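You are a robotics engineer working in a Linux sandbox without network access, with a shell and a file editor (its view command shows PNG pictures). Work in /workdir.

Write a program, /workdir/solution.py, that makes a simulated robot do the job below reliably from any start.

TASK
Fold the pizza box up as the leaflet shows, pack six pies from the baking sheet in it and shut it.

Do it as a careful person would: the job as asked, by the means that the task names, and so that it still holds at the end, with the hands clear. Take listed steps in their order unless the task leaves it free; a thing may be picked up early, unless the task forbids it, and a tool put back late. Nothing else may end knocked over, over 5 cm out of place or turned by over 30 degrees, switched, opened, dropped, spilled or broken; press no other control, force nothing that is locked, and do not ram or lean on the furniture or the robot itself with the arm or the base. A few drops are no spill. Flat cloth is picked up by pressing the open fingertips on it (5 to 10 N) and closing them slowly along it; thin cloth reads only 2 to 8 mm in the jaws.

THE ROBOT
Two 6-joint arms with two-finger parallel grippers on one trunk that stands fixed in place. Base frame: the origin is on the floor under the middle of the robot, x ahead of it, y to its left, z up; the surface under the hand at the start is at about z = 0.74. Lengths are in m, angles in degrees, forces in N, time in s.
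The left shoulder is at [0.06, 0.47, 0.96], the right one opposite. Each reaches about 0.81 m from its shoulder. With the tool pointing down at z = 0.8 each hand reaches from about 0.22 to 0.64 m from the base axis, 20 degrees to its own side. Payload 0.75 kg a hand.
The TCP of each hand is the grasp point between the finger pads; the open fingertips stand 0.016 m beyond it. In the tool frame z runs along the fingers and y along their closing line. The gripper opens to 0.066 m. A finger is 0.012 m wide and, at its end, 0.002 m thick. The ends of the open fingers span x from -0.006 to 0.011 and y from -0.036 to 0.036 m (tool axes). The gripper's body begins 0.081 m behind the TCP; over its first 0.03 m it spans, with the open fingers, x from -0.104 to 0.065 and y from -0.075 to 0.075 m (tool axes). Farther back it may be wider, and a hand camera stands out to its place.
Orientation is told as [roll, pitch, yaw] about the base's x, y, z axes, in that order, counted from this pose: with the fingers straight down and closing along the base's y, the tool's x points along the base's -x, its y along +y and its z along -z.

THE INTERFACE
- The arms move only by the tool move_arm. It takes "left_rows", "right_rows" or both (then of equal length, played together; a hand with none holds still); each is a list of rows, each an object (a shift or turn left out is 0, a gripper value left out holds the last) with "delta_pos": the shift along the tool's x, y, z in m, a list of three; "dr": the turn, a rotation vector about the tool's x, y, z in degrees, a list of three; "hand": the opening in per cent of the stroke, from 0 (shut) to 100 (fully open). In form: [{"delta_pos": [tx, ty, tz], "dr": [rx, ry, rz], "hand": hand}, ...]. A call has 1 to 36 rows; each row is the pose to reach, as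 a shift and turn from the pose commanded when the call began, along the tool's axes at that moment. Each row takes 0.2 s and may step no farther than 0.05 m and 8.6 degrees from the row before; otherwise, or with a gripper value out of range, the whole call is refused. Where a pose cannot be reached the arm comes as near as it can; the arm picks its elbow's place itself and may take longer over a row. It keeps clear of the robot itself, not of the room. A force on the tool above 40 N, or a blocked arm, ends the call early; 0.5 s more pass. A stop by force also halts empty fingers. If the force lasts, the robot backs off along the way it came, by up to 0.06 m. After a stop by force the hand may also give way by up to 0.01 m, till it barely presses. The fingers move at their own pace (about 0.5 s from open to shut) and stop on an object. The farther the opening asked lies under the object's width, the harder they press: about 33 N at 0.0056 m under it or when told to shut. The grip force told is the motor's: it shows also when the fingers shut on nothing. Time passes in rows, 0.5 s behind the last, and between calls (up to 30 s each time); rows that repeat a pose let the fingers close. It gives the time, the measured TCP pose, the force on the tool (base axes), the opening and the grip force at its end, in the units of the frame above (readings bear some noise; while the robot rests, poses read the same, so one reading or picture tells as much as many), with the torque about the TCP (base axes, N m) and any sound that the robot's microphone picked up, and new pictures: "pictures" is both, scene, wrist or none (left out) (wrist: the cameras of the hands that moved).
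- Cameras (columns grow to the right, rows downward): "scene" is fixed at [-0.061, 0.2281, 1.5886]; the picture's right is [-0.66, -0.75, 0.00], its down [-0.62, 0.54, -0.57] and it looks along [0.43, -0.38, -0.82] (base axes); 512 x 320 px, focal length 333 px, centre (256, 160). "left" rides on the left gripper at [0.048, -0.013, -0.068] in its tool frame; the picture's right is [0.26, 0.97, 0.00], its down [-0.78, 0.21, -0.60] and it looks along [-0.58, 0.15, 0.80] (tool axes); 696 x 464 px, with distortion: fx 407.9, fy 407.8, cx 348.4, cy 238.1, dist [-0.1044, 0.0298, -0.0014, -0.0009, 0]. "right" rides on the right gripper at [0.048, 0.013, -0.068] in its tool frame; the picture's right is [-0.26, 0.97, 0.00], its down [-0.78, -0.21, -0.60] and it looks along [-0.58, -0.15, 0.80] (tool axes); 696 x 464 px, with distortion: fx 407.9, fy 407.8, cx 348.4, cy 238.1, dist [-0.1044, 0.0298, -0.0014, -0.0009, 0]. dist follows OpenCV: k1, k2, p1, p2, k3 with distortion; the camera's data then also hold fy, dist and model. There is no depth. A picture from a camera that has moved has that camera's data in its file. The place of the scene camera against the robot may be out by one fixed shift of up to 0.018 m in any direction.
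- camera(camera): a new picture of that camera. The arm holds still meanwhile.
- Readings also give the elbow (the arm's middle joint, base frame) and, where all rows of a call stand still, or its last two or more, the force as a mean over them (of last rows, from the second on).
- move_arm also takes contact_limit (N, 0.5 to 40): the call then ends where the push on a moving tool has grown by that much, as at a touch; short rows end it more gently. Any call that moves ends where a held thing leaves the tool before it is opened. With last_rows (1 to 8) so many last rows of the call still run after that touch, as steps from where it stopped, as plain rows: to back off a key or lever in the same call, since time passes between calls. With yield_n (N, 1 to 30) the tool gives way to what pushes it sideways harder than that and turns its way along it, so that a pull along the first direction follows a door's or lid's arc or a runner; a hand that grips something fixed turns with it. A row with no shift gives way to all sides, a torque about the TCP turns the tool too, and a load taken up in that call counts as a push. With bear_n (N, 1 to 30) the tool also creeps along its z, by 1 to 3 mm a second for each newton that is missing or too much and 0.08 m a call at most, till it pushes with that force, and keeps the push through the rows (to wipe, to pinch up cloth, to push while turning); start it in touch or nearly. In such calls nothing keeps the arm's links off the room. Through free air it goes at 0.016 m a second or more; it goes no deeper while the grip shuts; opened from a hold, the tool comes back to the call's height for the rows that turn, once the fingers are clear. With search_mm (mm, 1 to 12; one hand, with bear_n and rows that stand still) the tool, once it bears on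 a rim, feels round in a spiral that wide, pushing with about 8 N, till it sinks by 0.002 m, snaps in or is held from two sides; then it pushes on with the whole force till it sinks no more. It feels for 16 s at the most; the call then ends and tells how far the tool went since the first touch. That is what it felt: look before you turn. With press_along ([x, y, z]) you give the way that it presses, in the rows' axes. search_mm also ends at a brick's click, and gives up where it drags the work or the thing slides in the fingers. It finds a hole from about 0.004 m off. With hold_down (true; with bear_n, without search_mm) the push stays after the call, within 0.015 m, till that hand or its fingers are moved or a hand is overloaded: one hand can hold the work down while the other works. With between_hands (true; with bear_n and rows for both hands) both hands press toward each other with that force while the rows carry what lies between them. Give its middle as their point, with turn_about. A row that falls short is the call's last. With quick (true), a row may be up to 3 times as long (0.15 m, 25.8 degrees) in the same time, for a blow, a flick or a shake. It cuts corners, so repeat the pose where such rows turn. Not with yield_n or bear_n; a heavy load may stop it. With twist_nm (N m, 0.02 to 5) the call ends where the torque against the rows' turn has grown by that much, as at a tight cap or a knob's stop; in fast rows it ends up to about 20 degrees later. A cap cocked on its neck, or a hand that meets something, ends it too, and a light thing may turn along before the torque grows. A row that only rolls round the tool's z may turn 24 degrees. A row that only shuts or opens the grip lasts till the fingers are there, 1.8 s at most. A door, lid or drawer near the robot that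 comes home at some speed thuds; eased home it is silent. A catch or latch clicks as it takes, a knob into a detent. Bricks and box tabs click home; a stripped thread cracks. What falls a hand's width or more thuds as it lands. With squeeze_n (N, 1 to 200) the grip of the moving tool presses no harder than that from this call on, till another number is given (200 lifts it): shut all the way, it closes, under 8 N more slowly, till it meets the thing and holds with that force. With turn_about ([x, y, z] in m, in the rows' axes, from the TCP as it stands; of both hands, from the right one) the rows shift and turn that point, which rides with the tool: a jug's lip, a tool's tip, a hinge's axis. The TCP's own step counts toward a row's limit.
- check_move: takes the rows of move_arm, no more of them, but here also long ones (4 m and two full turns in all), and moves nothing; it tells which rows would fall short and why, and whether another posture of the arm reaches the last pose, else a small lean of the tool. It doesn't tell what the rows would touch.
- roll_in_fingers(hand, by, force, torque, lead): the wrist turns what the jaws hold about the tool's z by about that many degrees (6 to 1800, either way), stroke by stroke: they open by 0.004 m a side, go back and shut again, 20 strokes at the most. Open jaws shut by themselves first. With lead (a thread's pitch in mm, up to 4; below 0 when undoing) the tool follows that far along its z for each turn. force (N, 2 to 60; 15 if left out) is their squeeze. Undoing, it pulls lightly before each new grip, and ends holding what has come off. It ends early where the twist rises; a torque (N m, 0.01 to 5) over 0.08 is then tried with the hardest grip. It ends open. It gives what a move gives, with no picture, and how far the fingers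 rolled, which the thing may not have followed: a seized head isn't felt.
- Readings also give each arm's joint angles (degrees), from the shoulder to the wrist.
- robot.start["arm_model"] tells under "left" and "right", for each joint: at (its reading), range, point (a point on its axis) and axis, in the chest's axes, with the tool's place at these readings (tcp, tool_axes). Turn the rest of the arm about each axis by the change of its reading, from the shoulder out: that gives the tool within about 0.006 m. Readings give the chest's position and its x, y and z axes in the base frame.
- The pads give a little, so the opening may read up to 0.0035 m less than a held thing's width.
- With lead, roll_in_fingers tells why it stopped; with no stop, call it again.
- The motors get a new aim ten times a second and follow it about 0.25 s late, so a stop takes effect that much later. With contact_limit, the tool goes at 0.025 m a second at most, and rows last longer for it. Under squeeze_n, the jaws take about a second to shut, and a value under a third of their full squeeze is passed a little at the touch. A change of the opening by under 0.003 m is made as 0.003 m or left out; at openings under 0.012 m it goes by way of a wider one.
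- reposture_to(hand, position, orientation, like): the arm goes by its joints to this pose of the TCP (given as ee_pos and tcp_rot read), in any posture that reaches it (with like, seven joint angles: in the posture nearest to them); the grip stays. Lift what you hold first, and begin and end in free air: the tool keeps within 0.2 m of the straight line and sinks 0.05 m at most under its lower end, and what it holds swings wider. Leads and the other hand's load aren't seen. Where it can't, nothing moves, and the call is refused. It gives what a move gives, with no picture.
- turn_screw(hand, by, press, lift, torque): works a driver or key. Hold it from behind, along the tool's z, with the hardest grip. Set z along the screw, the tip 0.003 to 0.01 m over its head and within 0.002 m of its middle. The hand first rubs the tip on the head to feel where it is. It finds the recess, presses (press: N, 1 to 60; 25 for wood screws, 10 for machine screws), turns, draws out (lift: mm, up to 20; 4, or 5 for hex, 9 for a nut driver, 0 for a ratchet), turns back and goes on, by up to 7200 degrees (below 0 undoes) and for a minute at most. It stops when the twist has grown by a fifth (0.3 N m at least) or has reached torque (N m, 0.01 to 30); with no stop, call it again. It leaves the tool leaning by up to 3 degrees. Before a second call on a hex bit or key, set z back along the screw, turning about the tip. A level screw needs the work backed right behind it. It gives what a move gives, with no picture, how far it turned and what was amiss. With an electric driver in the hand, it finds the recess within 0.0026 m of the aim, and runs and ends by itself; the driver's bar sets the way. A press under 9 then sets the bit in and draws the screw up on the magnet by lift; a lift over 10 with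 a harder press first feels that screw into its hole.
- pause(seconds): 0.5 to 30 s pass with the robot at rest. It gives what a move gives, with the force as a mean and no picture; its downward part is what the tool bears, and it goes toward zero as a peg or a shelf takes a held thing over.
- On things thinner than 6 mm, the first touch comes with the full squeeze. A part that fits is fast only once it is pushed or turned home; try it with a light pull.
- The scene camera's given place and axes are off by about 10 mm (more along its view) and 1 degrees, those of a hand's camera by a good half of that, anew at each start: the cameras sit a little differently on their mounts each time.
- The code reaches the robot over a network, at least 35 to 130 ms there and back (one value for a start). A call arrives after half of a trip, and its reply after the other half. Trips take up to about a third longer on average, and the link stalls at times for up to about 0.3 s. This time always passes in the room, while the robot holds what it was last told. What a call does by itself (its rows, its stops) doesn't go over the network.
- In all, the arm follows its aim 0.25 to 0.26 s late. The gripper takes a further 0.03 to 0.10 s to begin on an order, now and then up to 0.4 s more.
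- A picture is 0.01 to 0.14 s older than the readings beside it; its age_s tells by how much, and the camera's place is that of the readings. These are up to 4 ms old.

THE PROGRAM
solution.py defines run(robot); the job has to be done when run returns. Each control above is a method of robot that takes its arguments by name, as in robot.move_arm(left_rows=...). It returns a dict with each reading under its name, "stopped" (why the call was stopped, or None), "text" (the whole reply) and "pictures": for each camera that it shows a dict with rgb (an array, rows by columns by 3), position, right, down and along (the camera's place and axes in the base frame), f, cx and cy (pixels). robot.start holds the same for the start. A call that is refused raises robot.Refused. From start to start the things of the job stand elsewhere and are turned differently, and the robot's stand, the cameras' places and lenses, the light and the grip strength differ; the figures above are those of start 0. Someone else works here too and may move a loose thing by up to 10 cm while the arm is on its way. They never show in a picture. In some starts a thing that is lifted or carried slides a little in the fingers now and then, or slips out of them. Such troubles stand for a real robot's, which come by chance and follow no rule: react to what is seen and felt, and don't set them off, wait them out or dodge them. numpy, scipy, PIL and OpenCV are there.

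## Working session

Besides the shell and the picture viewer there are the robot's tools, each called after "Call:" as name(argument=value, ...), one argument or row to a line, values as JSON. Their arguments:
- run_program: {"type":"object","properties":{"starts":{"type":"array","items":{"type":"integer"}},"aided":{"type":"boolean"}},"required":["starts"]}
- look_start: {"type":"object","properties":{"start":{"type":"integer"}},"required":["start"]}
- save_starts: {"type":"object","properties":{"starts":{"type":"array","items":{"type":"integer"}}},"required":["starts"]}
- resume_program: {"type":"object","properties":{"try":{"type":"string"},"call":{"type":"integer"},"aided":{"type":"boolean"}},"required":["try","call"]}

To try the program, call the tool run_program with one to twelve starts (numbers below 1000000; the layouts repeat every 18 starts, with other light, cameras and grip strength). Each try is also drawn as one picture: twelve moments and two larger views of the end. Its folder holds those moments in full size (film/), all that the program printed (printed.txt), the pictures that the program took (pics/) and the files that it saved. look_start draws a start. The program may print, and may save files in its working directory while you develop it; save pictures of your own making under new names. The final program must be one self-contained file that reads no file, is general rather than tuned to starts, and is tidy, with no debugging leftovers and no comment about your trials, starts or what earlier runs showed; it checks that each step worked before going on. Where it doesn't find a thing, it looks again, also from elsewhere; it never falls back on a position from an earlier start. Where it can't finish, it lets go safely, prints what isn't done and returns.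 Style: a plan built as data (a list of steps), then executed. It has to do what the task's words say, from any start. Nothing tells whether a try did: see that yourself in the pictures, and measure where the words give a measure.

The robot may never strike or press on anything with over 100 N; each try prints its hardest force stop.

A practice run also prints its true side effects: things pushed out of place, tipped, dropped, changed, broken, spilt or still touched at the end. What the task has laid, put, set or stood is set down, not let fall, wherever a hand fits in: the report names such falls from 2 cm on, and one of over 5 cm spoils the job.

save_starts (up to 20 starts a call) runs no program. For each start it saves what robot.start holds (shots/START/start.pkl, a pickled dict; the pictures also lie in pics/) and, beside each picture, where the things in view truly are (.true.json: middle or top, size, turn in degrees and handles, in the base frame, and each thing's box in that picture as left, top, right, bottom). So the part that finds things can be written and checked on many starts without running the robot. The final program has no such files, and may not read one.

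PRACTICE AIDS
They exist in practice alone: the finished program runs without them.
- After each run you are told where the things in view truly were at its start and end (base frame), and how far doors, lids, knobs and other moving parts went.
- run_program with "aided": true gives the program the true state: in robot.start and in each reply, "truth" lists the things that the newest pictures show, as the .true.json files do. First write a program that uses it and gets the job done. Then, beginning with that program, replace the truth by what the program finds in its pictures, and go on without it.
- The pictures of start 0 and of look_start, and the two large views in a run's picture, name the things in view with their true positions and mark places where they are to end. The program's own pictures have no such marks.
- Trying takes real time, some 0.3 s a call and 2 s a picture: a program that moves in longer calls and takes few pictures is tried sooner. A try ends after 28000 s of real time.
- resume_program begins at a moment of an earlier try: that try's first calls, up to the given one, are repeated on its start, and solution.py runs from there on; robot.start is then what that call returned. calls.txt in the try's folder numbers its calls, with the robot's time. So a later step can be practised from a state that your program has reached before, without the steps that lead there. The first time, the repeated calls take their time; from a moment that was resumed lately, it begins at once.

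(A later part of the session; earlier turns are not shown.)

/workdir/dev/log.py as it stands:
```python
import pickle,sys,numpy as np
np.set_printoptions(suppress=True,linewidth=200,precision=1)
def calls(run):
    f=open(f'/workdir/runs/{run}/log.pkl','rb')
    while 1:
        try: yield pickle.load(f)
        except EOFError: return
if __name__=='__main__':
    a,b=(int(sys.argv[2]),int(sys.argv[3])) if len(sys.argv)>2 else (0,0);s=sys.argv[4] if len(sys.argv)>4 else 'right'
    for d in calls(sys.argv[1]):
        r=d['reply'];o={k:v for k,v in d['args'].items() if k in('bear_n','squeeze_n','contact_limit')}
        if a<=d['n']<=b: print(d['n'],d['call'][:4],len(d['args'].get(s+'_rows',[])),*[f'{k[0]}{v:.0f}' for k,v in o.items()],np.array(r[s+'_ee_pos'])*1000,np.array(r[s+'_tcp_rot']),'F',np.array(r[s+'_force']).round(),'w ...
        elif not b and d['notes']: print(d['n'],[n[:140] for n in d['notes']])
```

```bash
cd /workdir
ls runs/054_start0 | head -20; cat src/c_cal.py; for r in 049 051 053 054; do echo "--- $r"; f=$(ls runs/${r}_start0/*.py 2>/dev/null | head -1); [ -n "$f" ] && awk '/^def known/{p=1} p' $f | tail -n +5 | cut -c1-260; done
```

```text
calls.txt
film
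film.png
log.pkl
pics
printed.txt
shot000.pkl
shot001.pkl
shot002.pkl
shot003.pkl
shot004.pkl
shot005.pkl
shot006.pkl
shot007.pkl
shot008.pkl
shot009.pkl
shot010.pkl
shot011.pkl
shot012.pkl
shot013.pkl


# ------------------------------------------------------------------ calibration

PARK = {'left': hand_at(300, 330, 980), 'right': hand_at(300, -620, 980)}
SURVEY = {'right': [(320, -330, 1050, 90, 30, -20), (280, -545, 970, 100, -10, -30), (360, -585, 950, 105, -10, -20),
                    (370, -150, 1020, -20, 30, 5), (340, -130, 1010, -20, -10, -20), (300, -130, 975, -85, 15, 25),
                    (315, -130, 940, -90, -5, 20)],
          'left': [(345, 20, 1000, -125, 20, 25), (335, 150, 905, -95, -10, 25), (275, -45, 960, -95, 5, 30),
                   (395, 140, 935, -75, 0, -35), (340, 85, 905, -50, -30, -35), (355, 50, 1060, 0, 30, -35)]}
LOOSE = dict(x=25, y=25, z=12, roll=2.5, pitch=2.5, yaw=4)


def finger_lines(width):
    """Points on the edges that outline the fingers for their camera, and a second point along each edge."""
    points = [(start + (end - start) * t, start + (end - start) * (t + .01))
              for low, high in zip(finger_corners(width, 0), finger_corners(width, 26))
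              for start, end, ts in ((low[0], high[0], np.linspace(.08, 1, 10)), (low[3], high[3], np.linspace(.08, .7, 8)),
                                     (low[0], low[2], np.linspace(.2, 1, 6)))
              for t in ts]
    return np.array(points).transpose(1, 0, 2)


def finger_misses(view, mount, pixels, normals):
    return ((view.pixels(carry(inv(mount), finger_lines(view.width)[0])) - pixels) * normals).sum(1)


def find_fingers(views):
    """Set the camera's mount by the fingers' outline, and give that outline: pixels and normals."""
    view, arm = views[0], views[0].arm
    grey = np.mean([v.grey for v in views], 0)
    points, ahead = finger_lines(view.width)
    inside = np.repeat([[-3.5, s * (view.width / 2 + 3), -12] for s in (1, -1)], len(points) // 2, 0)

    def outline(mount):
        pixels, further, inner = (view.pixels(carry(inv(mount), p)) for p in (points, ahead, inside))
        normals = unit(further - pixels)[:, ::-1] * [1, -1]
        return pixels, normals * np.sign(((pixels - inner) * normals).sum(1))[:, None]

    grid = np.stack(np.meshgrid(np.arange(-16., 17), np.arange(-16., 17), np.arange(-21, 22, 1.5)), -1).reshape(-1, 3)
    pixels, normals = view.pixels(carry(inv(arm.mount), points) - grid[:, None]), outline(arm.mount)[1]
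    soft = np.log(cv2.GaussianBlur(grey, (0, 0), 2) + 20)
    contrast = np.minimum(sample(soft, pixels + 4 * normals, 0) - sample(soft, pixels - 4 * normals, 0), .6)
    given, change = arm.mount, np.r_[0, 0, 0, grid[contrast.mean(1).argmax()]]
    for reach in (12, 6, 3):
        pixels, normals = outline(given @ twist(change))
        steps = np.arange(-reach - 3, reach + 3.1, .25)
        profile = sample(cv2.GaussianBlur(grey, (0, 0), .7), pixels[:, None] + steps[:, None] * normals[:, None]) + 30
        rise = gaussian_filter1d(profile, 4, axis=1, order=1) / gaussian_filter1d(profile, 16, axis=1) ** .5
        pixels = pixels + steps[12 + rise[:, 12:-12].argmax(1), None] * normals
        change = least_squares(lambda c: np.r_[finger_misses(view, given @ twist(c), pixels, normals),
                                               c / [1, 1, 1, 15, 15, 15]], change, loss='soft_l1').x
    arm.mount = given @ twist(change)
    return pixels, normals


def calibrate(series):
    """Find the joints' offsets and the cameras' mounts from pictures of the flat blank. Gives the blank, or None."""
    arms, sights = [views[0].arm for views in series], []
    outlines = [find_fingers(views) for views in series]
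    box = flat_box(380, -280, 0)
    grid = np.arange(-160, 161, 32), np.arange(-224, 225, 32), np.arange(-40, 41, 8)
    for view in sum(series, []):
        view.locate()
        starts = search(view, box, box['x'] + grid[0], box['y'] + grid[1], box['yaw'] + grid[2])
        rough = max((climb([view], start, LOOSE) for start in starts), key=view.overlap)
        seen, share, doubt = fit([view], rough, rough, LOOSE)
        if share > .55:
            lever = np.eye(6)
            lever[:3, 3:] = np.cross(np.eye(3), box_pose(seen)[:3, 3] - carry(view.pose, 250 * Z)).T * np.radians(1)
            doubt = doubt + lever @ np.diag([1.2] * 3 + [.25] * 3) ** 2 @ lever.T
            sights.append((view, box_pose(seen), inv(np.linalg.cholesky(doubt))))
            box = flat_box(seen['x'], seen['y'], seen['yaw'])
            grid = np.arange(-48, 49, 24), np.arange(-48, 49, 24), np.arange(-8, 9, 8)

    def unpack(values):
        return ({arm: (values[12 * i:12 * i + 6], arm.mount @ twist(values[12 * i + 6:12 * i + 12]))
                 for i, arm in enumerate(arms)}, flat_box(*values[-4:]))

    def misses(values):
        settings, blank = unpack(values)
        for view, seen, weight in sights:
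            offsets, mount = settings[view.arm]
            due = view.pose @ inv(view.arm.forward(view.q + offsets) @ mount) @ box_pose(blank)
            yield weight @ np.r_[due[:3, 3] - seen[:3, 3], rotvec(due @ inv(seen))]

    def residuals(values):
        settings = unpack(values)[0]
        fingers = [finger_misses(views[0], settings[views[0].arm][1], *outline) / 2
                   for views, outline in zip(series, outlines)]
        prior = values[:-4] / np.tile([3] * 6 + [.6] * 3 + [3] * 3, len(arms))
        return np.concatenate([*misses(values), *fingers, prior, [(values[-1] - 740) / 8]])

    values = least_squares(residuals, np.r_[np.zeros(12 * len(arms)), box['x'], box['y'], box['yaw'], 740],
                           loss='soft_l1', f_scale=1.5).x
    good = [sight[0].arm for sight, miss in zip(sights, misses(values)) if norm(miss) < 6]
    print('calibration', np.array([norm(miss) for miss in misses(values)]), values)     # DEV
    if any(good.count(views[0].arm) < len(views) - 2 for views in series):
        return None
    settings, box = unpack(values)
    for arm in arms:
        arm.offsets, arm.mount = settings[arm]
    return box
--- 049
--- 051
--- 053
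--- 054
    print('   known',{k:round(v) for k,v in t.items()})
def up(job):
    A=job.right;A.rise(90);job.box.update(front=90,top=81,lip=98,y=job.box['y']-40)
    job.overview(1);job.overview(-1);job.inspect('far side')
def run(robot):
    global VERBOSE,QUIET
    VERBOSE=90
    play(robot,[(up,),('move_box',410,-270,3),('raise_flap','far wing',168),('raise_flap','near wing',168),('raise_flap','flap',168),('inspect','flap'),(known,)],'/workdir/runs/053_start0/state422.pkl')
```

```bash
cd /workdir; for r in 049 050 051 052 053; do echo "--- $r"; d=runs/${r}_start0; [ -d $d ] || continue; grep -vE 'look' $d/printed.txt | tail -32 | cut -c1-150; done | tail -110; cd dev; python3 log.py 051_start0 390 413 | cut -c1-150; python3 log.py 053_start0 413 422 | cut -c1-170
```

```text
--- 049
   press in -10,3 out 55,3 l0 F2,5,22 w65 g0 d-1,-2,-1 a19.1 top=72.3 far side=77.7 near side=72.9 
   close in -10,3 out 50,3 l0 F3,4,22 w60 g15 d-1,-2,-1 a19.3 top=74.1 far side=77.7 near side=72.9 
   roll in 3,5 out 31,39 l51 F-5,-1,27 w45 g14 d-2,-7,-1 a71.2 top=79.4 far side=75.4 near side=73.5 
   free in 4,9 out 45,61 l52 F2,0,-5 w66 g0 d-1,-7,-1 a40.6 top=74.4 far side=75.4 near side=73.5 
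== inspect front @ 363
== pry front @ 365
   press in -6,3 out 45,2 l-0 F7,10,20 w51 g0 d-2,-4,-1 a39.6 top=72.6 far side=75.4 near side=73.5 
   close in -5,3 out 26,2 l-1 F5,4,24 w31 g3 d-2,-4,-1 a58.4 top=72.3 far side=74.2 near side=73.5 
   roll in -0,3 out 21,22 l40 F-4,0,28 w28 g0 d-2,-4,-1 a94.6 top=60.4 far side=75.5 near side=76.5 
   free in -0,4 out 50,47 l40 F-0,1,-3 w66 g0 d-2,-6,-1 a52.6 top=62.8 far side=75.6 near side=76.5 
== inspect front @ 378
== square far side @ 380
   square in -1,22 out 0,22 l4 F8,4,-3 w2 g33 d1,-2,1 t1 a92.0 top=62.8 far side=92.0 near side=None 
   free in -16,88 out 7,89 l4 F3,-0,-3 w24 g0 d1,-2,1 a91.9 top=62.8 far side=91.9 near side=76.6 
== square near side @ 385
   square in -3,23 out -1,23 l4 F-6,-5,6 w2 g34 d-1,-1,-0 a92.0 top=62.8 far side=None near side=92.0 
   free in -12,81 out 12,83 l5 F0,-0,-4 w24 g0 d-1,-1,-0 a89.1 top=62.8 far side=91.9 near side=89.1 
== inspect front @ 390
== watch top lip far front ear near front ear near side @ 392
== roll_over @ 392
   roll in 7,73 out 57,73 l0 F6,7,-2 w50 g0 d-0,-2,-0 a52.8 top=81.7 lip=1.2 far front ear=88.6 near front ear=86.4 near side=88.7 
   roll in -35,60 out 15,60 l0 F6,5,-1 w50 g0 d-1,-29,-0 a77.9 top=92.3 lip=2.7 far front ear=89.3 near front ear=88.8 near side=88.3 
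   roll in -38,55 out 6,56 l0 F4,5,0 w44 g0 d-1,-29,-0 a79.7 top=94.0 lip=4.3 far front ear=89.3 near front ear=91.0 near side=89.1 
   roll in -31,52 out 3,53 l1 F-6,-4,33 w34 g3 d-1,-29,-0 a78.9 top=97.0 lip=5.4 far front ear=89.3 near front ear=89.0 near side=90.2 
   # 399 stopped in row 8 (right hand): the force on the to
   roll in -24,53 out 2,53 l2 F-3,-1,2 w25 g0 d-1,-28,-0 a78.8 top=96.1 lip=6.6 far front ear=89.3 near front ear=89.0 near side=90.2  the force on th
   # 400 stopped in row 8 (right hand): the force on the to
   roll in -19,53 out 2,53 l2 F-1,-2,4 w21 g2 d-0,-28,-0 a78.6 top=96.0 lip=7.0 far front ear=89.3 near front ear=89.0 near side=90.3  the force on th
   # 401 stopped in row 8 (right hand): the force on the to
   roll in -18,53 out -2,53 l1 F-2,-2,5 w17 g2 d1,-26,-0 a78.0 top=95.5 lip=8.3 far front ear=89.3 near front ear=89.0 near side=90.3  the force on th
   shut in -19,53 out -19,53 l2 F2,1,4 w0 g24 d2,-17,-0 a77.5 top=96.5 lip=6.6 far front ear=89.3 near front ear=89.0 near side=90.3 
== end @ 402
--- 050
== inspect front @ 390
== watch top lip far front ear near front ear near side @ 392
== roll_over @ 392
   roll in 8,73 out 68,73 l0 F6,7,-2 w60 g0 d-1,-2,-0 a52.8 top=80.8 lip=1.1 far front ear=88.6 near front ear=86.5 near side=88.7 
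   roll in -36,59 out 24,60 l1 F6,6,-1 w60 g0 d-3,-26,-0 a78.7 top=92.0 lip=3.0 far front ear=89.3 near front ear=89.2 near side=88.3 
   roll in -40,50 out 20,50 l0 F1,1,8 w60 g0 d-3,-26,-0 a81.5 top=94.6 lip=9.0 far front ear=89.4 near front ear=91.0 near side=90.2 
   roll in -42,34 out 12,33 l-1 F-2,-1,6 w53 g0 d-3,-24,-0 a83.9 top=81.3 lip=41.7 far front ear=89.4 near front ear=90.0 near side=90.3 
   # 401 stopped in row 8 (right hand): the held thing left the tool; the commanded pose is now the measured one
   roll in -28,28 out 5,28 l-0 F-1,-1,-0 w32 g4 d-4,-28,-0 a88.3 top=97.7 lip=39.2 far front ear=89.6 near front ear=89.5 near side=90.3  the held thi
   roll in -14,29 out 5,29 l0 F-4,-4,2 w20 g7 d-1,-33,-0 a88.7 top=97.9 lip=58.0 far front ear=89.6 near front ear=89.6 near side=90.3 
   roll in -13,28 out 4,28 l0 F-3,-3,5 w18 g26 d0,-31,-0 a88.8 top=97.3 lip=62.0 far front ear=89.6 near front ear=89.6 near side=90.3 
   shut in -13,28 out 4,28 l0 F-2,-3,4 w18 g27 d0,-31,-0 a88.8 top=97.1 lip=62.3 far front ear=89.6 near front ear=89.6 near side=90.3 
   open in -21,29 out 11,29 l1 F-1,-2,2 w32 g1 d1,-29,-0 a88.4 top=96.6 lip=47.6 far front ear=89.6 near front ear=89.5 near side=90.3 
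== end @ 405
--- 051
== inspect front @ 390
== watch top lip near side @ 392
== roll_over @ 392
   roll in 7,71 out 67,71 l0 F7,7,-1 w60 g0 d-1,-2,0 a53.6 top=82.3 lip=1.2 near side=88.6 
   roll in -37,57 out 23,57 l0 F5,6,-1 w60 g0 d-2,-24,0 a81.7 top=92.0 lip=3.3 near side=88.6 
   roll in -41,49 out 19,49 l0 F0,2,6 w60 g0 d-2,-24,0 a84.4 top=95.5 lip=5.9 near side=90.5 
   roll in -41,38 out 15,38 l-0 F1,1,10 w56 g0 d-2,-23,0 a86.1 top=91.9 lip=23.0 near side=91.6 
   roll in -41,25 out 6,26 l0 F1,2,6 w46 g1 d-2,-22,0 a88.7 top=98.0 lip=29.3 near side=91.4 
   # 403 stopped in row 8 (right hand): the held thing left the tool; the commanded pose is now the measured one
   roll in -31,17 out 5,17 l0 F-2,-2,2 w35 g2 d-3,-27,0 a89.1 top=98.2 lip=45.9 near side=91.4  the held thing left the tool;
   # 404 stopped in row 5 (right hand): the held thing left the tool; the commanded pose is now the measured one
   roll in -25,18 out 5,18 l0 F1,0,2 w30 g1 d0,-30,-1 a88.9 top=97.5 lip=52.3 near side=91.4  the held thing left the tool;
   shut in -17,18 out 4,18 l0 F0,-0,0 w21 g30 d-1,-33,-1 a88.8 top=96.3 lip=63.5 near side=91.4 
== rock @ 405
   rock in -16,21 out 4,19 l-5 F-4,-4,2 w20 g27 d-2,-34,-1 a88.8 top=95.7 lip=64.2 near side=91.4 
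   rock in -14,21 out 5,17 l-11 F-1,-1,2 w20 g32 d-1,-34,0 t4 a88.8 top=94.9 lip=65.3 near side=91.3 
   rock in -16,20 out 4,18 l-6 F2,3,7 w20 g32 d-1,-33,-1 a88.8 top=94.5 lip=66.0 near side=91.3 
   rock in -16,19 out 4,19 l-0 F1,1,7 w20 g33 d-1,-33,-1 a88.8 top=94.1 lip=66.6 near side=91.3 
   rock in -16,18 out 5,21 l6 F1,1,8 w21 g33 d-1,-33,-1 a89.3 top=91.8 lip=69.2 near side=91.3 
   rock in -17,17 out 6,22 l12 F3,3,7 w24 g34 d-1,-33,-1 a90.6 top=86.7 lip=74.7 near side=91.2 
   rock in -4,22 out 5,23 l6 F-5,-3,2 w9 g33 d-1,-39,-1 a90.4 top=70.1 lip=110.0 near side=91.0 
== opening @ 412
   open in -15,20 out 17,24 l7 F-2,-1,2 w32 g0 d-1,-39,-1 a89.8 top=70.0 lip=108.2 near side=91.0 
== end @ 413
--- 052
== watch top lip @ 413
== up @ 413
== overview 1 @ 414
== peek @ 416
== ridge @ 418
   ridge in 6,55 out 6,55 l1 F-1,-1,9 w4 g0 d-4,-8,-1 a89.7 top=70.0 lip=108.2 
   ridge in 6,54 out 6,54 l1 F4,2,14 w4 g1 d-4,-8,-1 a89.8 top=70.0 lip=108.0 
   ridge in 6,54 out 6,54 l1 F3,3,19 w4 g1 d-4,-8,-1 a89.8 top=70.1 lip=107.8 
   ridge in 6,54 out 6,54 l1 F5,4,26 w4 g0 d-4,-8,-1 a89.7 top=70.2 lip=107.6 
   ridge in 6,54 out 6,54 l1 F3,3,35 w4 g0 d-4,-8,-1 a89.7 top=70.3 lip=107.4 
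   off in 5,56 out 5,56 l0 F0,-1,-4 w4 g0 d-6,-9,0 a89.7 top=70.2 lip=107.5 
== peek @ 428
== end @ 430
--- 053
== watch top lip @ 413
== drop @ 413
   down in -18,13 out 14,14 l1 F-5,-4,1 w32 g0 d-1,-39,-1 a89.8 top=70.0 lip=108.2 
   sq4 in -6,13 out 4,13 l0 F-2,-0,3 w10 g3 d-1,-39,-1 a89.8 top=69.7 lip=108.5 
   sq7 in -5,13 out 5,13 l0 F-1,-1,2 w9 g5 d-1,-40,-1 a89.7 top=77.9 lip=102.4 
   sq11 in -4,13 out 5,13 l0 F-2,-1,2 w9 g8 d-1,-40,-1 a89.7 top=79.6 lip=100.8 
   # 418 heard: click, click
   rock in -4,12 out 5,13 l5 F2,2,8 w9 g10 d-1,-39,-1 a90.3 top=80.5 lip=100.0 
   rock in -4,11 out 7,13 l10 F2,3,7 w12 g14 d-1,-39,-1 a90.5 top=80.9 lip=99.5 
   rock in -5,13 out 5,14 l6 F-5,-3,1 w9 g9 d-1,-41,-1 t1 a89.6 top=80.9 lip=99.5 
   rock in -5,12 out 4,12 l1 F-4,-4,2 w9 g8 d-1,-41,-1 a89.6 top=80.9 lip=99.5 
== opening @ 421
   open in -15,12 out 17,12 l1 F-2,-2,1 w32 g0 d-1,-41,-1 a89.5 top=81.3 lip=97.8 
== end @ 422
391 repo 0 [ 405.4 -133.7  874.6] [-2.1  0.2 -0.7] F [-5. -5. -0.] w24.1 g0 
392 move 1 s200 [ 406.6 -134.5  874.7] [-2.3  0.  -1.1] F [-3. -3.  0.] w65.9 g0 
393 move 2 [409.6 -93.2 876.5] [-1.8 -0.6 -1.4] F [-5. -6. -0.] w60.1 g0 
394 move 2 [ 411.5 -103.8  837.9] [-1.6 -0.7 -1.8] F [0. 1. 2.] w60.1 g0 
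395 move 1 [ 412.4 -102.7  836.7] [-1.8 -0.5 -1.5] F [-3. -4.  1.] w60.1 g0 
396 move 1 [ 413.3 -101.9  842.8] [-1.2 -1.  -1.5] F [ 6.  7. -2.] w60.1 g0 
397 move 1 [ 412.9 -102.   840.7] [-1.3 -0.9 -1.5] F [-0.  1.  2.] w60.1 g0 
398 move 8 s200 [ 411.5 -121.6  827.1] [-1.3 -0.8 -1.3] F [ 7.  7. -1.] w59.8 g0 
399 move 16 s200 [ 406.7 -187.7  812.6] [-1.  -0.7 -1.2] F [ 5.  6. -1.] w59.8 g0 
400 move 8 s200 [ 405.5 -191.4  804.9] [-1.4 -0.1 -0.9] F [0. 2. 6.] w59.8 g0 
401 move 8 s200 [ 405.5 -191.9  793.6] [-1.7  0.1 -1. ] F [ 1.  1. 10.] w56.5 g0 
402 move 8 s200 [ 404.5 -195.6  781.2] [-1.1  0.  -0.9] F [1. 2. 6.] w46.4 g1 
403 move 8 s200 [ 403.7 -195.9  772.6] [-1.2  0.  -0.5] F [-2. -2.  2.] w35.3 g2 ['stopped in row 8 (right hand): the held thing left the tool; the co
404 move 8 s200 [ 408.2 -195.7  773.5] [-1.  -0.9 -1.2] F [1. 0. 2.] w30.2 g1 ['stopped in row 5 (right hand): the held thing left the tool; the comma
405 move 5 [ 407.9 -195.3  773.6] [-1.2 -1.  -1.2] F [ 0. -0.  0.] w21.2 g30 
406 move 3 [ 407.4 -194.5  776.4] [-6.6 -1.1 -1.2] F [-4. -4.  2.] w20.2 g27 
407 move 3 [ 408.4 -191.3  775.9] [-12.5  -1.2  -1.1] F [-1. -1.  2.] w19.8 g32 
408 move 3 [ 408.8 -193.2  775.6] [-7.8 -0.9 -1.2] F [2. 3. 7.] w19.8 g32 
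409 move 3 [ 408.2 -194.6  775. ] [-1.8 -0.9 -0.9] F [1. 1. 7.] w20.2 g33 
410 move 3 [ 407.3 -196.1  774.8] [ 4.4 -0.8 -0.7] F [1. 1. 8.] w21.2 g33 
411 move 3 [ 406.5 -196.9  774.2] [10.3 -0.8 -0.4] F [3. 3. 7.] w23.8 g34 
412 move 3 [ 407.1 -196.3  777.3] [ 5.1 -1.1 -1.2] F [-5. -3.  2.] w9.0 g33 
413 move 5 [ 406.9 -195.8  777.1] [ 5.2 -1.  -1.1] F [-2. -1.  2.] w32.0 g0 
414 move 3 [ 407.8 -196.7  769.4] [-0.6 -1.3 -1.3] F [-5. -4.  1.] w32.0 g0 
415 move 12 s4 [ 408.2 -196.2  769.1] [-1.  -1.2 -1.3] F [-2. -0.  3.] w10.4 g3 
416 move 12 s7 [ 408.4 -196.   769.2] [-0.9 -1.2 -1.3] F [-1. -1.  2.] w9.4 g5 
417 move 12 s11 [ 408.4 -195.9  769.1] [-0.9 -1.1 -1.3] F [-2. -1.  2.] w9.0 g8 
418 move 5 s11 [ 408.3 -195.8  767.9] [ 3.9 -1.  -1.1] F [2. 2. 8.] w9.4 g10 ['heard: click, click']
419 move 5 s11 [ 407.6 -196.   766.8] [ 9.2 -1.1 -1.2] F [2. 3. 7.] w11.5 g14 
420 move 5 s11 [ 407.  -198.4  768.9] [ 4.3 -1.3 -1.6] F [-5. -3.  1.] w9.4 g9 
421 move 5 s11 [ 407.9 -197.7  767.8] [-0.5 -0.9 -1.2] F [-4. -4.  2.] w9.0 g8 
422 move 5 [ 407.8 -196.5  767.8] [-0.8 -1.1 -0.9] F [-2. -2.  1.] w32.0 g0 
```

```bash
cd /workdir; ls; ls exp; wc -l src/*; cat src/a_arm.py
```

```text
build.sh
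dev
exp
pics
runs
shots
solution.py
src
start0
cal.py
e1.py
e2.py
  309 src/a_arm.py
  262 src/b_box.py
  103 src/c_cal.py
  366 src/d_job.py
   66 src/z_dev.py
 1106 total
"""Fold a pizza box as its leaflet shows, pack six pies in it and shut it."""
import cv2
import numpy as np
from scipy.ndimage import gaussian_filter1d, map_coordinates, minimum_filter1d
from scipy.optimize import least_squares
from scipy.spatial.transform import Rotation as Rot

# ------------------------------------------------------------------ geometry
# Lengths are in mm, angles in degrees, forces in N; poses are 4 x 4 matrices.

X, Y, Z = np.eye(3)
inv, norm = np.linalg.inv, np.linalg.norm


def rot(axis, degrees):
    t = np.radians(degrees)
    k = np.array([[0, -axis[2], axis[1]], [axis[2], 0, -axis[0]], [-axis[1], axis[0], 0]])
    return np.eye(3) + np.sin(t) * k + (1 - np.cos(t)) * k @ k


def pose(rotation=None, place=(0, 0, 0)):
    T = np.eye(4)
    T[:3, 3] = place
    if rotation is not None:
        T[:3, :3] = rotation
    return T


def shift(x=0., y=0., z=0.):
    return pose(place=(x, y, z))


def turn(axis, degrees):
    return pose(rot(axis, degrees))


def about(point, axis, degrees):
    return shift(*point) @ turn(axis, degrees) @ shift(*-point)


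def ramp(count):
    return np.arange(1, count + 1) / count


def rotvec(rotation):
    return Rot.from_matrix(rotation[:3, :3]).as_rotvec(degrees=True)


def twist(v):
    return pose(Rot.from_rotvec(v[:3], degrees=True).as_matrix(), v[3:])


def carry(T, points):
    return np.asarray(points, float) @ T[:3, :3].T + T[:3, 3]


def between(A, B, t):
    turned = Rot.from_rotvec(t * rotvec(A[:3, :3].T @ B[:3, :3]), degrees=True).as_matrix()
    return pose(A[:3, :3] @ turned, A[:3, 3] + t * (B[:3, 3] - A[:3, 3]))


def apart(A, B):
    return norm(A[:3, 3] - B[:3, 3]), norm(rotvec(A[:3, :3].T @ B[:3, :3]))


def yaw_of(T):
    return np.degrees(np.arctan2(T[1, 0], T[0, 0]))


def wrap(degrees):
    return (degrees + 180) % 360 - 180


def unit(v):
    return v / np.maximum(norm(v, axis=-1, keepdims=True), 1e-9)


class Trouble(Exception):
    """A step did not come out as it should."""


# ------------------------------------------------------------------ the arms

DOWN = pose(np.diag([-1., 1, -1]))      # fingers down, closing along y, camera looking along +x
TIP = shift(3.5, 0, 16)                 # the point between the fingertips, in the tool frame
STROKE = 66.
STILL = (np.eye(4), None)               # a step that moves neither hand nor fingers
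JOINTS = [0, 1, 3, 4, 5, 6]
STIFFNESS = np.array([2.5, 4.6, 3.8, .9, 1.4, .2])      # N m per degree


def hand_at(x, y, z, yaw=0., pitch=0., roll=0.):
    return shift(x, y, z) @ turn(Z, yaw) @ turn(Y, pitch) @ turn(X, roll) @ DOWN


def row(motion, width):
    hand = {} if width is None else {'hand': float(np.clip(100 * width / STROKE, 0, 100))}
    return {'delta_pos': (motion[:3, 3] / 1000).tolist(), 'dr': rotvec(motion).tolist(), **hand}


def drive(courses, **options):
    """Play the courses of one or both arms. False if the robot stopped on the way."""
    count, robot = max(map(len, courses.values())), next(iter(courses)).robot
    for first in range(0, count, 36):
        parts = {arm: (course + course[-1:] * count)[first:min(first + 36, count)] for arm, course in courses.items()}
        reply = robot.move_arm(**{arm.side + '_rows': arm.rows(part) for arm, part in parts.items()}, **options)
        for arm, part in parts.items():
            arm.read(reply)
            arm.command = part[-1][0]
            if reply['stopped'] or arm.short:
                arm.command, arm.aim = arm.q.copy(), arm.q.copy()
        if reply['stopped'] or arm.short:
            return False
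    return True


class Arm:
    """One arm. Poses are those of the point between its fingertips."""

    def __init__(self, robot, side):
        self.robot, self.side = robot, side
        model, chest = robot.start['arm_model'][side], np.array([0, 0, 960.])
        self.axes = unit(np.array(model['axis'], float)[JOINTS])
        self.points = np.array(model['point'])[JOINTS] * 1000 + chest
        self.at = np.array(model['at'])[JOINTS]
        self.range = np.array(model['range'])[JOINTS]
        tool = Rot.from_matrix(np.array(model['tool_axes']).T).as_matrix()
        self.tip = pose(tool, np.array(model['tcp']) * 1000 + chest) @ TIP
        self.offsets = np.zeros(6)      # true joint angles less their readings
        self.read(robot.start)
        shot = robot.start['pictures'][side]
        lens = Rot.from_matrix(np.c_[shot['right'], shot['down'], shot['along']]).as_matrix()
        self.mount = inv(self.pose) @ pose(lens, np.array(shot['position']) * 1000)     # camera on the hand
        self.white = np.ones(3)         # how this camera sees grey
        self.command, self.aim = self.q.copy(), self.q.copy()
        self.sense, self.bias, self.lead = np.zeros(6), np.zeros(6), np.zeros(6)
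        self.band = np.array([.16, .7, .4, .12, .25, .14])      # dead band of each joint
        self.doubt = np.array([np.diag([.09, (.3 * b) ** 2]) for b in self.band])

    def forward(self, q, jacobian=False):
        R, t, points, axes = np.eye(3), np.zeros(3), [], []
        for axis, point, angle in zip(self.axes, self.points, q - self.at):
            points.append(R @ point + t)
            axes.append(R @ axis)
            r = rot(axis, angle)
            t, R = t + R @ (point - r @ point), R @ r
        T = pose(R, t) @ self.tip
        if not jacobian:
            return T
        return T, np.r_[np.cross(axes, T[:3, 3] - np.array(points)).T / 1000, np.array(axes).T]

    def inverse(self, T, q):
        for _ in range(40):
            U, J = self.forward(q, True)
            error = np.r_[(T[:3, 3] - U[:3, 3]) / 1000, np.radians(rotvec(T[:3, :3] @ U[:3, :3].T))]
            if abs(error).max() < 1e-5:
                break
            step = np.degrees(np.linalg.solve(J.T @ J + 1e-5 * np.eye(6), J.T @ error))
            q = q + step * min(1, 20 / abs(step).max())
        return q

    def posture(self, T):
        """The elbow-up joint angles for a pose, or None where it is out of reach."""
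        mirror = 1 if self.side == 'right' else -1
        waist = np.degrees(np.arctan2(*(T[:2, 3] - self.points[0, :2])[::-1]))
        q = self.inverse(T, np.array([mirror * waist, 20, 90, 0, 70, mirror * wrap(waist - yaw_of(T @ DOWN))]))
        read = q - self.offsets
        free = (read > self.range[:, 0] + 3).all() and (read < self.range[:, 1] - 3).all() and q[2] > 24
        return q if free and apart(self.forward(q), T)[0] < .5 else None

    def read(self, reply):
        side = self.side
        tool = Rot.from_euler('xyz', reply[side + '_tcp_rot'], degrees=True).as_matrix() @ DOWN[:3, :3]
        T = pose(tool, np.array(reply[side + '_ee_pos']) * 1000) @ TIP
        self.q = self.inverse(T, np.array(reply[side + '_joint angles'])[JOINTS])
        self.width, self.grip = reply[side + '_gripper_width'] * 1000, reply[side + '_grip_force']
        self.force, self.reply = np.array(reply[side + '_force']), reply
        self.short = 'out of reach' in reply.get('text', '')
        if reply.get('stopped'):
            self.lead = np.zeros(6)

    @property
    def pose(self):
        return self.forward(self.q + self.offsets)

    @property
    def goal(self):
        return self.forward(self.aim + self.offsets)

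    def rows(self, commands):
        """Joint commands, each with an opening, as the rows of a call."""
        back = TIP @ inv(self.forward(self.command))
        return [row(back @ self.forward(q) @ inv(TIP), width) for q, width in commands]

    def course(self, stops, step=25., angle=6.):
        """Commands through stops (pose, opening, force that the fingertips exert) that allow for give and friction."""
        A, before, commands = self.goal, self.command, []
        for T, width, force in stops:
            far, turned = apart(A, T)
            for t in ramp(int(max(far / step, turned / angle)) + 1):
                q = self.inverse(between(A, T, t), self.aim + self.offsets) - self.offsets
                self.sense = np.clip(self.sense + (q - self.aim) / .06, -1, 1)
                self.aim = q
                give = 0 if force is None else self.forward(q, True)[1][:len(force)].T @ force / STIFFNESS
                command = q + self.bias + self.band * self.sense + give
                far, turned = apart(self.forward(before) @ inv(TIP), self.forward(command) @ inv(TIP))
                commands += [(before + (command - before) * k, width) for k in ramp(int(max(far / 45, turned / 8)) + 1)]
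                before = command
            A = T
        return commands

    def follow(self, stops, step=25., angle=6., **options):
        return drive({self: self.course(stops, step, angle)}, **options)

    def travel(self, poses, width=None, **options):
        """Go through poses in free air, and learn the joints' lag from where the arm comes to rest."""
        self.aim, start = self.q.copy(), self.q.copy()
        if not self.follow([(T, width, None) for T in poses], **options):
            return False
        for j in range(6):
            far = min(abs(self.aim[j] - start[j]), 20)
            self.doubt[j] += np.diag([.0009 + .0006 * far, .0002 * far * self.band[j]])
            if abs(self.sense[j]) == 1:
                h = np.array([1, self.sense[j]])
                gain = self.doubt[j] @ h / (h @ self.doubt[j] @ h + (.06 + .005 * far) ** 2)
                change = gain * np.clip(self.aim[j] - self.q[j], -1.5, 1.5)
                self.bias[j] = np.clip(self.bias[j] + change[0], -1.5, 1.5)
                self.band[j] = np.clip(self.band[j] + change[1], .05, 1.3)
                self.doubt[j] -= np.outer(gain, h @ self.doubt[j])
        return True

    def settle(self, T, width=None, within=2., **options):
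        for _ in range(5):
            if not self.travel([T], width, **options):
                return False
            far, turned = apart(self.pose, T)
            if far < within and turned < within * .4:
                break
        return True

    def swing(self, T):
        """Go by the joints to a pose in free air; this also makes the commanded pose known exactly."""
        q = self.posture(T)
        if q is None:
            raise Trouble('a pose is out of reach')
        q = q - self.offsets
        T = self.forward(q) @ inv(TIP)
        angles = Rot.from_matrix((T @ DOWN)[:3, :3]).as_euler('xyz', degrees=True)
        for _ in range(3):
            self.read(self.robot.reposture_to(hand=self.side, position=(T[:3, 3] / 1000).tolist(),
                                              orientation=angles.tolist(), like=np.insert(q, 2, 0).tolist()))
            if not self.reply['stopped']:
                self.command, self.aim, self.sense, self.lead = q, self.q.copy(), np.zeros(6), np.zeros(6)
                return
        raise Trouble('the arm is blocked')

    def nudge(self, steps, **options):
        """Play steps (motion in the room, opening) from wherever the arm is told to be, also in contact."""
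        tool = self.pose @ inv(TIP)
        rows = [row(inv(tool) @ motion @ tool, width) for motion, width in steps]
        self.read(self.robot.move_arm(**{self.side + '_rows': rows}, **options))
        return not self.reply['stopped']

    def leading(self, load, steps, axes):
        """Add to steps what the soft joints need for the fingertips to exert that load without straying."""
        J = self.forward(self.q, True)[1]
        lead = J @ (J[:3].T @ load / STIFFNESS) * np.r_[[1000 * np.radians(1)] * 3, 1, 1, 1]
        change, self.lead, tips = (lead - self.lead) * axes, lead, self.pose[:3, 3]
        parts = np.minimum(np.arange(1, len(steps) + 1) / 3, 1)[:, None] * np.roll(change, 3)
        return [(shift(*tips) @ twist(part) @ shift(*-tips) @ motion, width) for part, (motion, width) in zip(parts, steps)]

    def bear(self, force, steps, side=np.zeros(3), **options):
        """Play steps while the hand keeps pressing down, and sideways with that force."""
        return self.nudge(self.leading(side - force * Z, steps, [1, 1, 0, 1, 1, 1]), bear_n=force, hold_down=True,
                          press_along=(-self.pose[2, :3]).tolist(), **options)

    def press(self, force, side=np.zeros(3)):
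        """Come to bear with that force in stages, as the arm overshoots where it is stiff."""
        for stage in np.linspace(5, force, int(force / 6) + 1):
            self.bear(stage, [STILL] * 4, side * stage / force)

    def pivot(self, force, sign, axis, degrees, width=None):
        """Keep one fingertip pressed on its spot while the hand turns about it and the jaws go to a width."""
        goal = rot(axis, degrees) @ self.pose[:3, :3]
        for _ in range(3):
            degrees = rotvec(goal @ self.pose[:3, :3].T) @ axis
            tip, way, change = self.finger(sign), -sign * self.pose[:3, 1], 0 if width is None else width - self.width
            share = .5 + .2 * abs(way[2]) * -np.sign(change)     # a leaning hand must not lift the fingertip
            steps = [(about(tip, axis, degrees * t) @ shift(*way * change * share * t), width and self.width + change * t)
                     for t in ramp(int(max(abs(degrees) / 3.5, abs(change) / 3.2)) + 1)]
            if self.bear(force, steps + steps[-1:], squeeze_n=200):
                return
            self.bear(.6 * force, [STILL] * 3)

    def ease(self, steps):
        """Stop pressing in the course of these steps."""
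        self.nudge(self.leading(np.zeros(3), steps, 1), squeeze_n=200)

    def rise(self, height, width=None, **options):
        count = int(height / 22) + 1
        self.nudge([(shift(z=height * (i + 1) / count), width) for i in range(count)], **options)

    def finger(self, sign):
        """Where the tip of one finger is."""
        return carry(self.pose, [0, sign * self.width / 2, 0])

    def shoot(self, width=STROKE):
        self.nudge([(shift(), width)], pictures='wrist', squeeze_n=200)
        return self.reply['pictures'][self.side]
```

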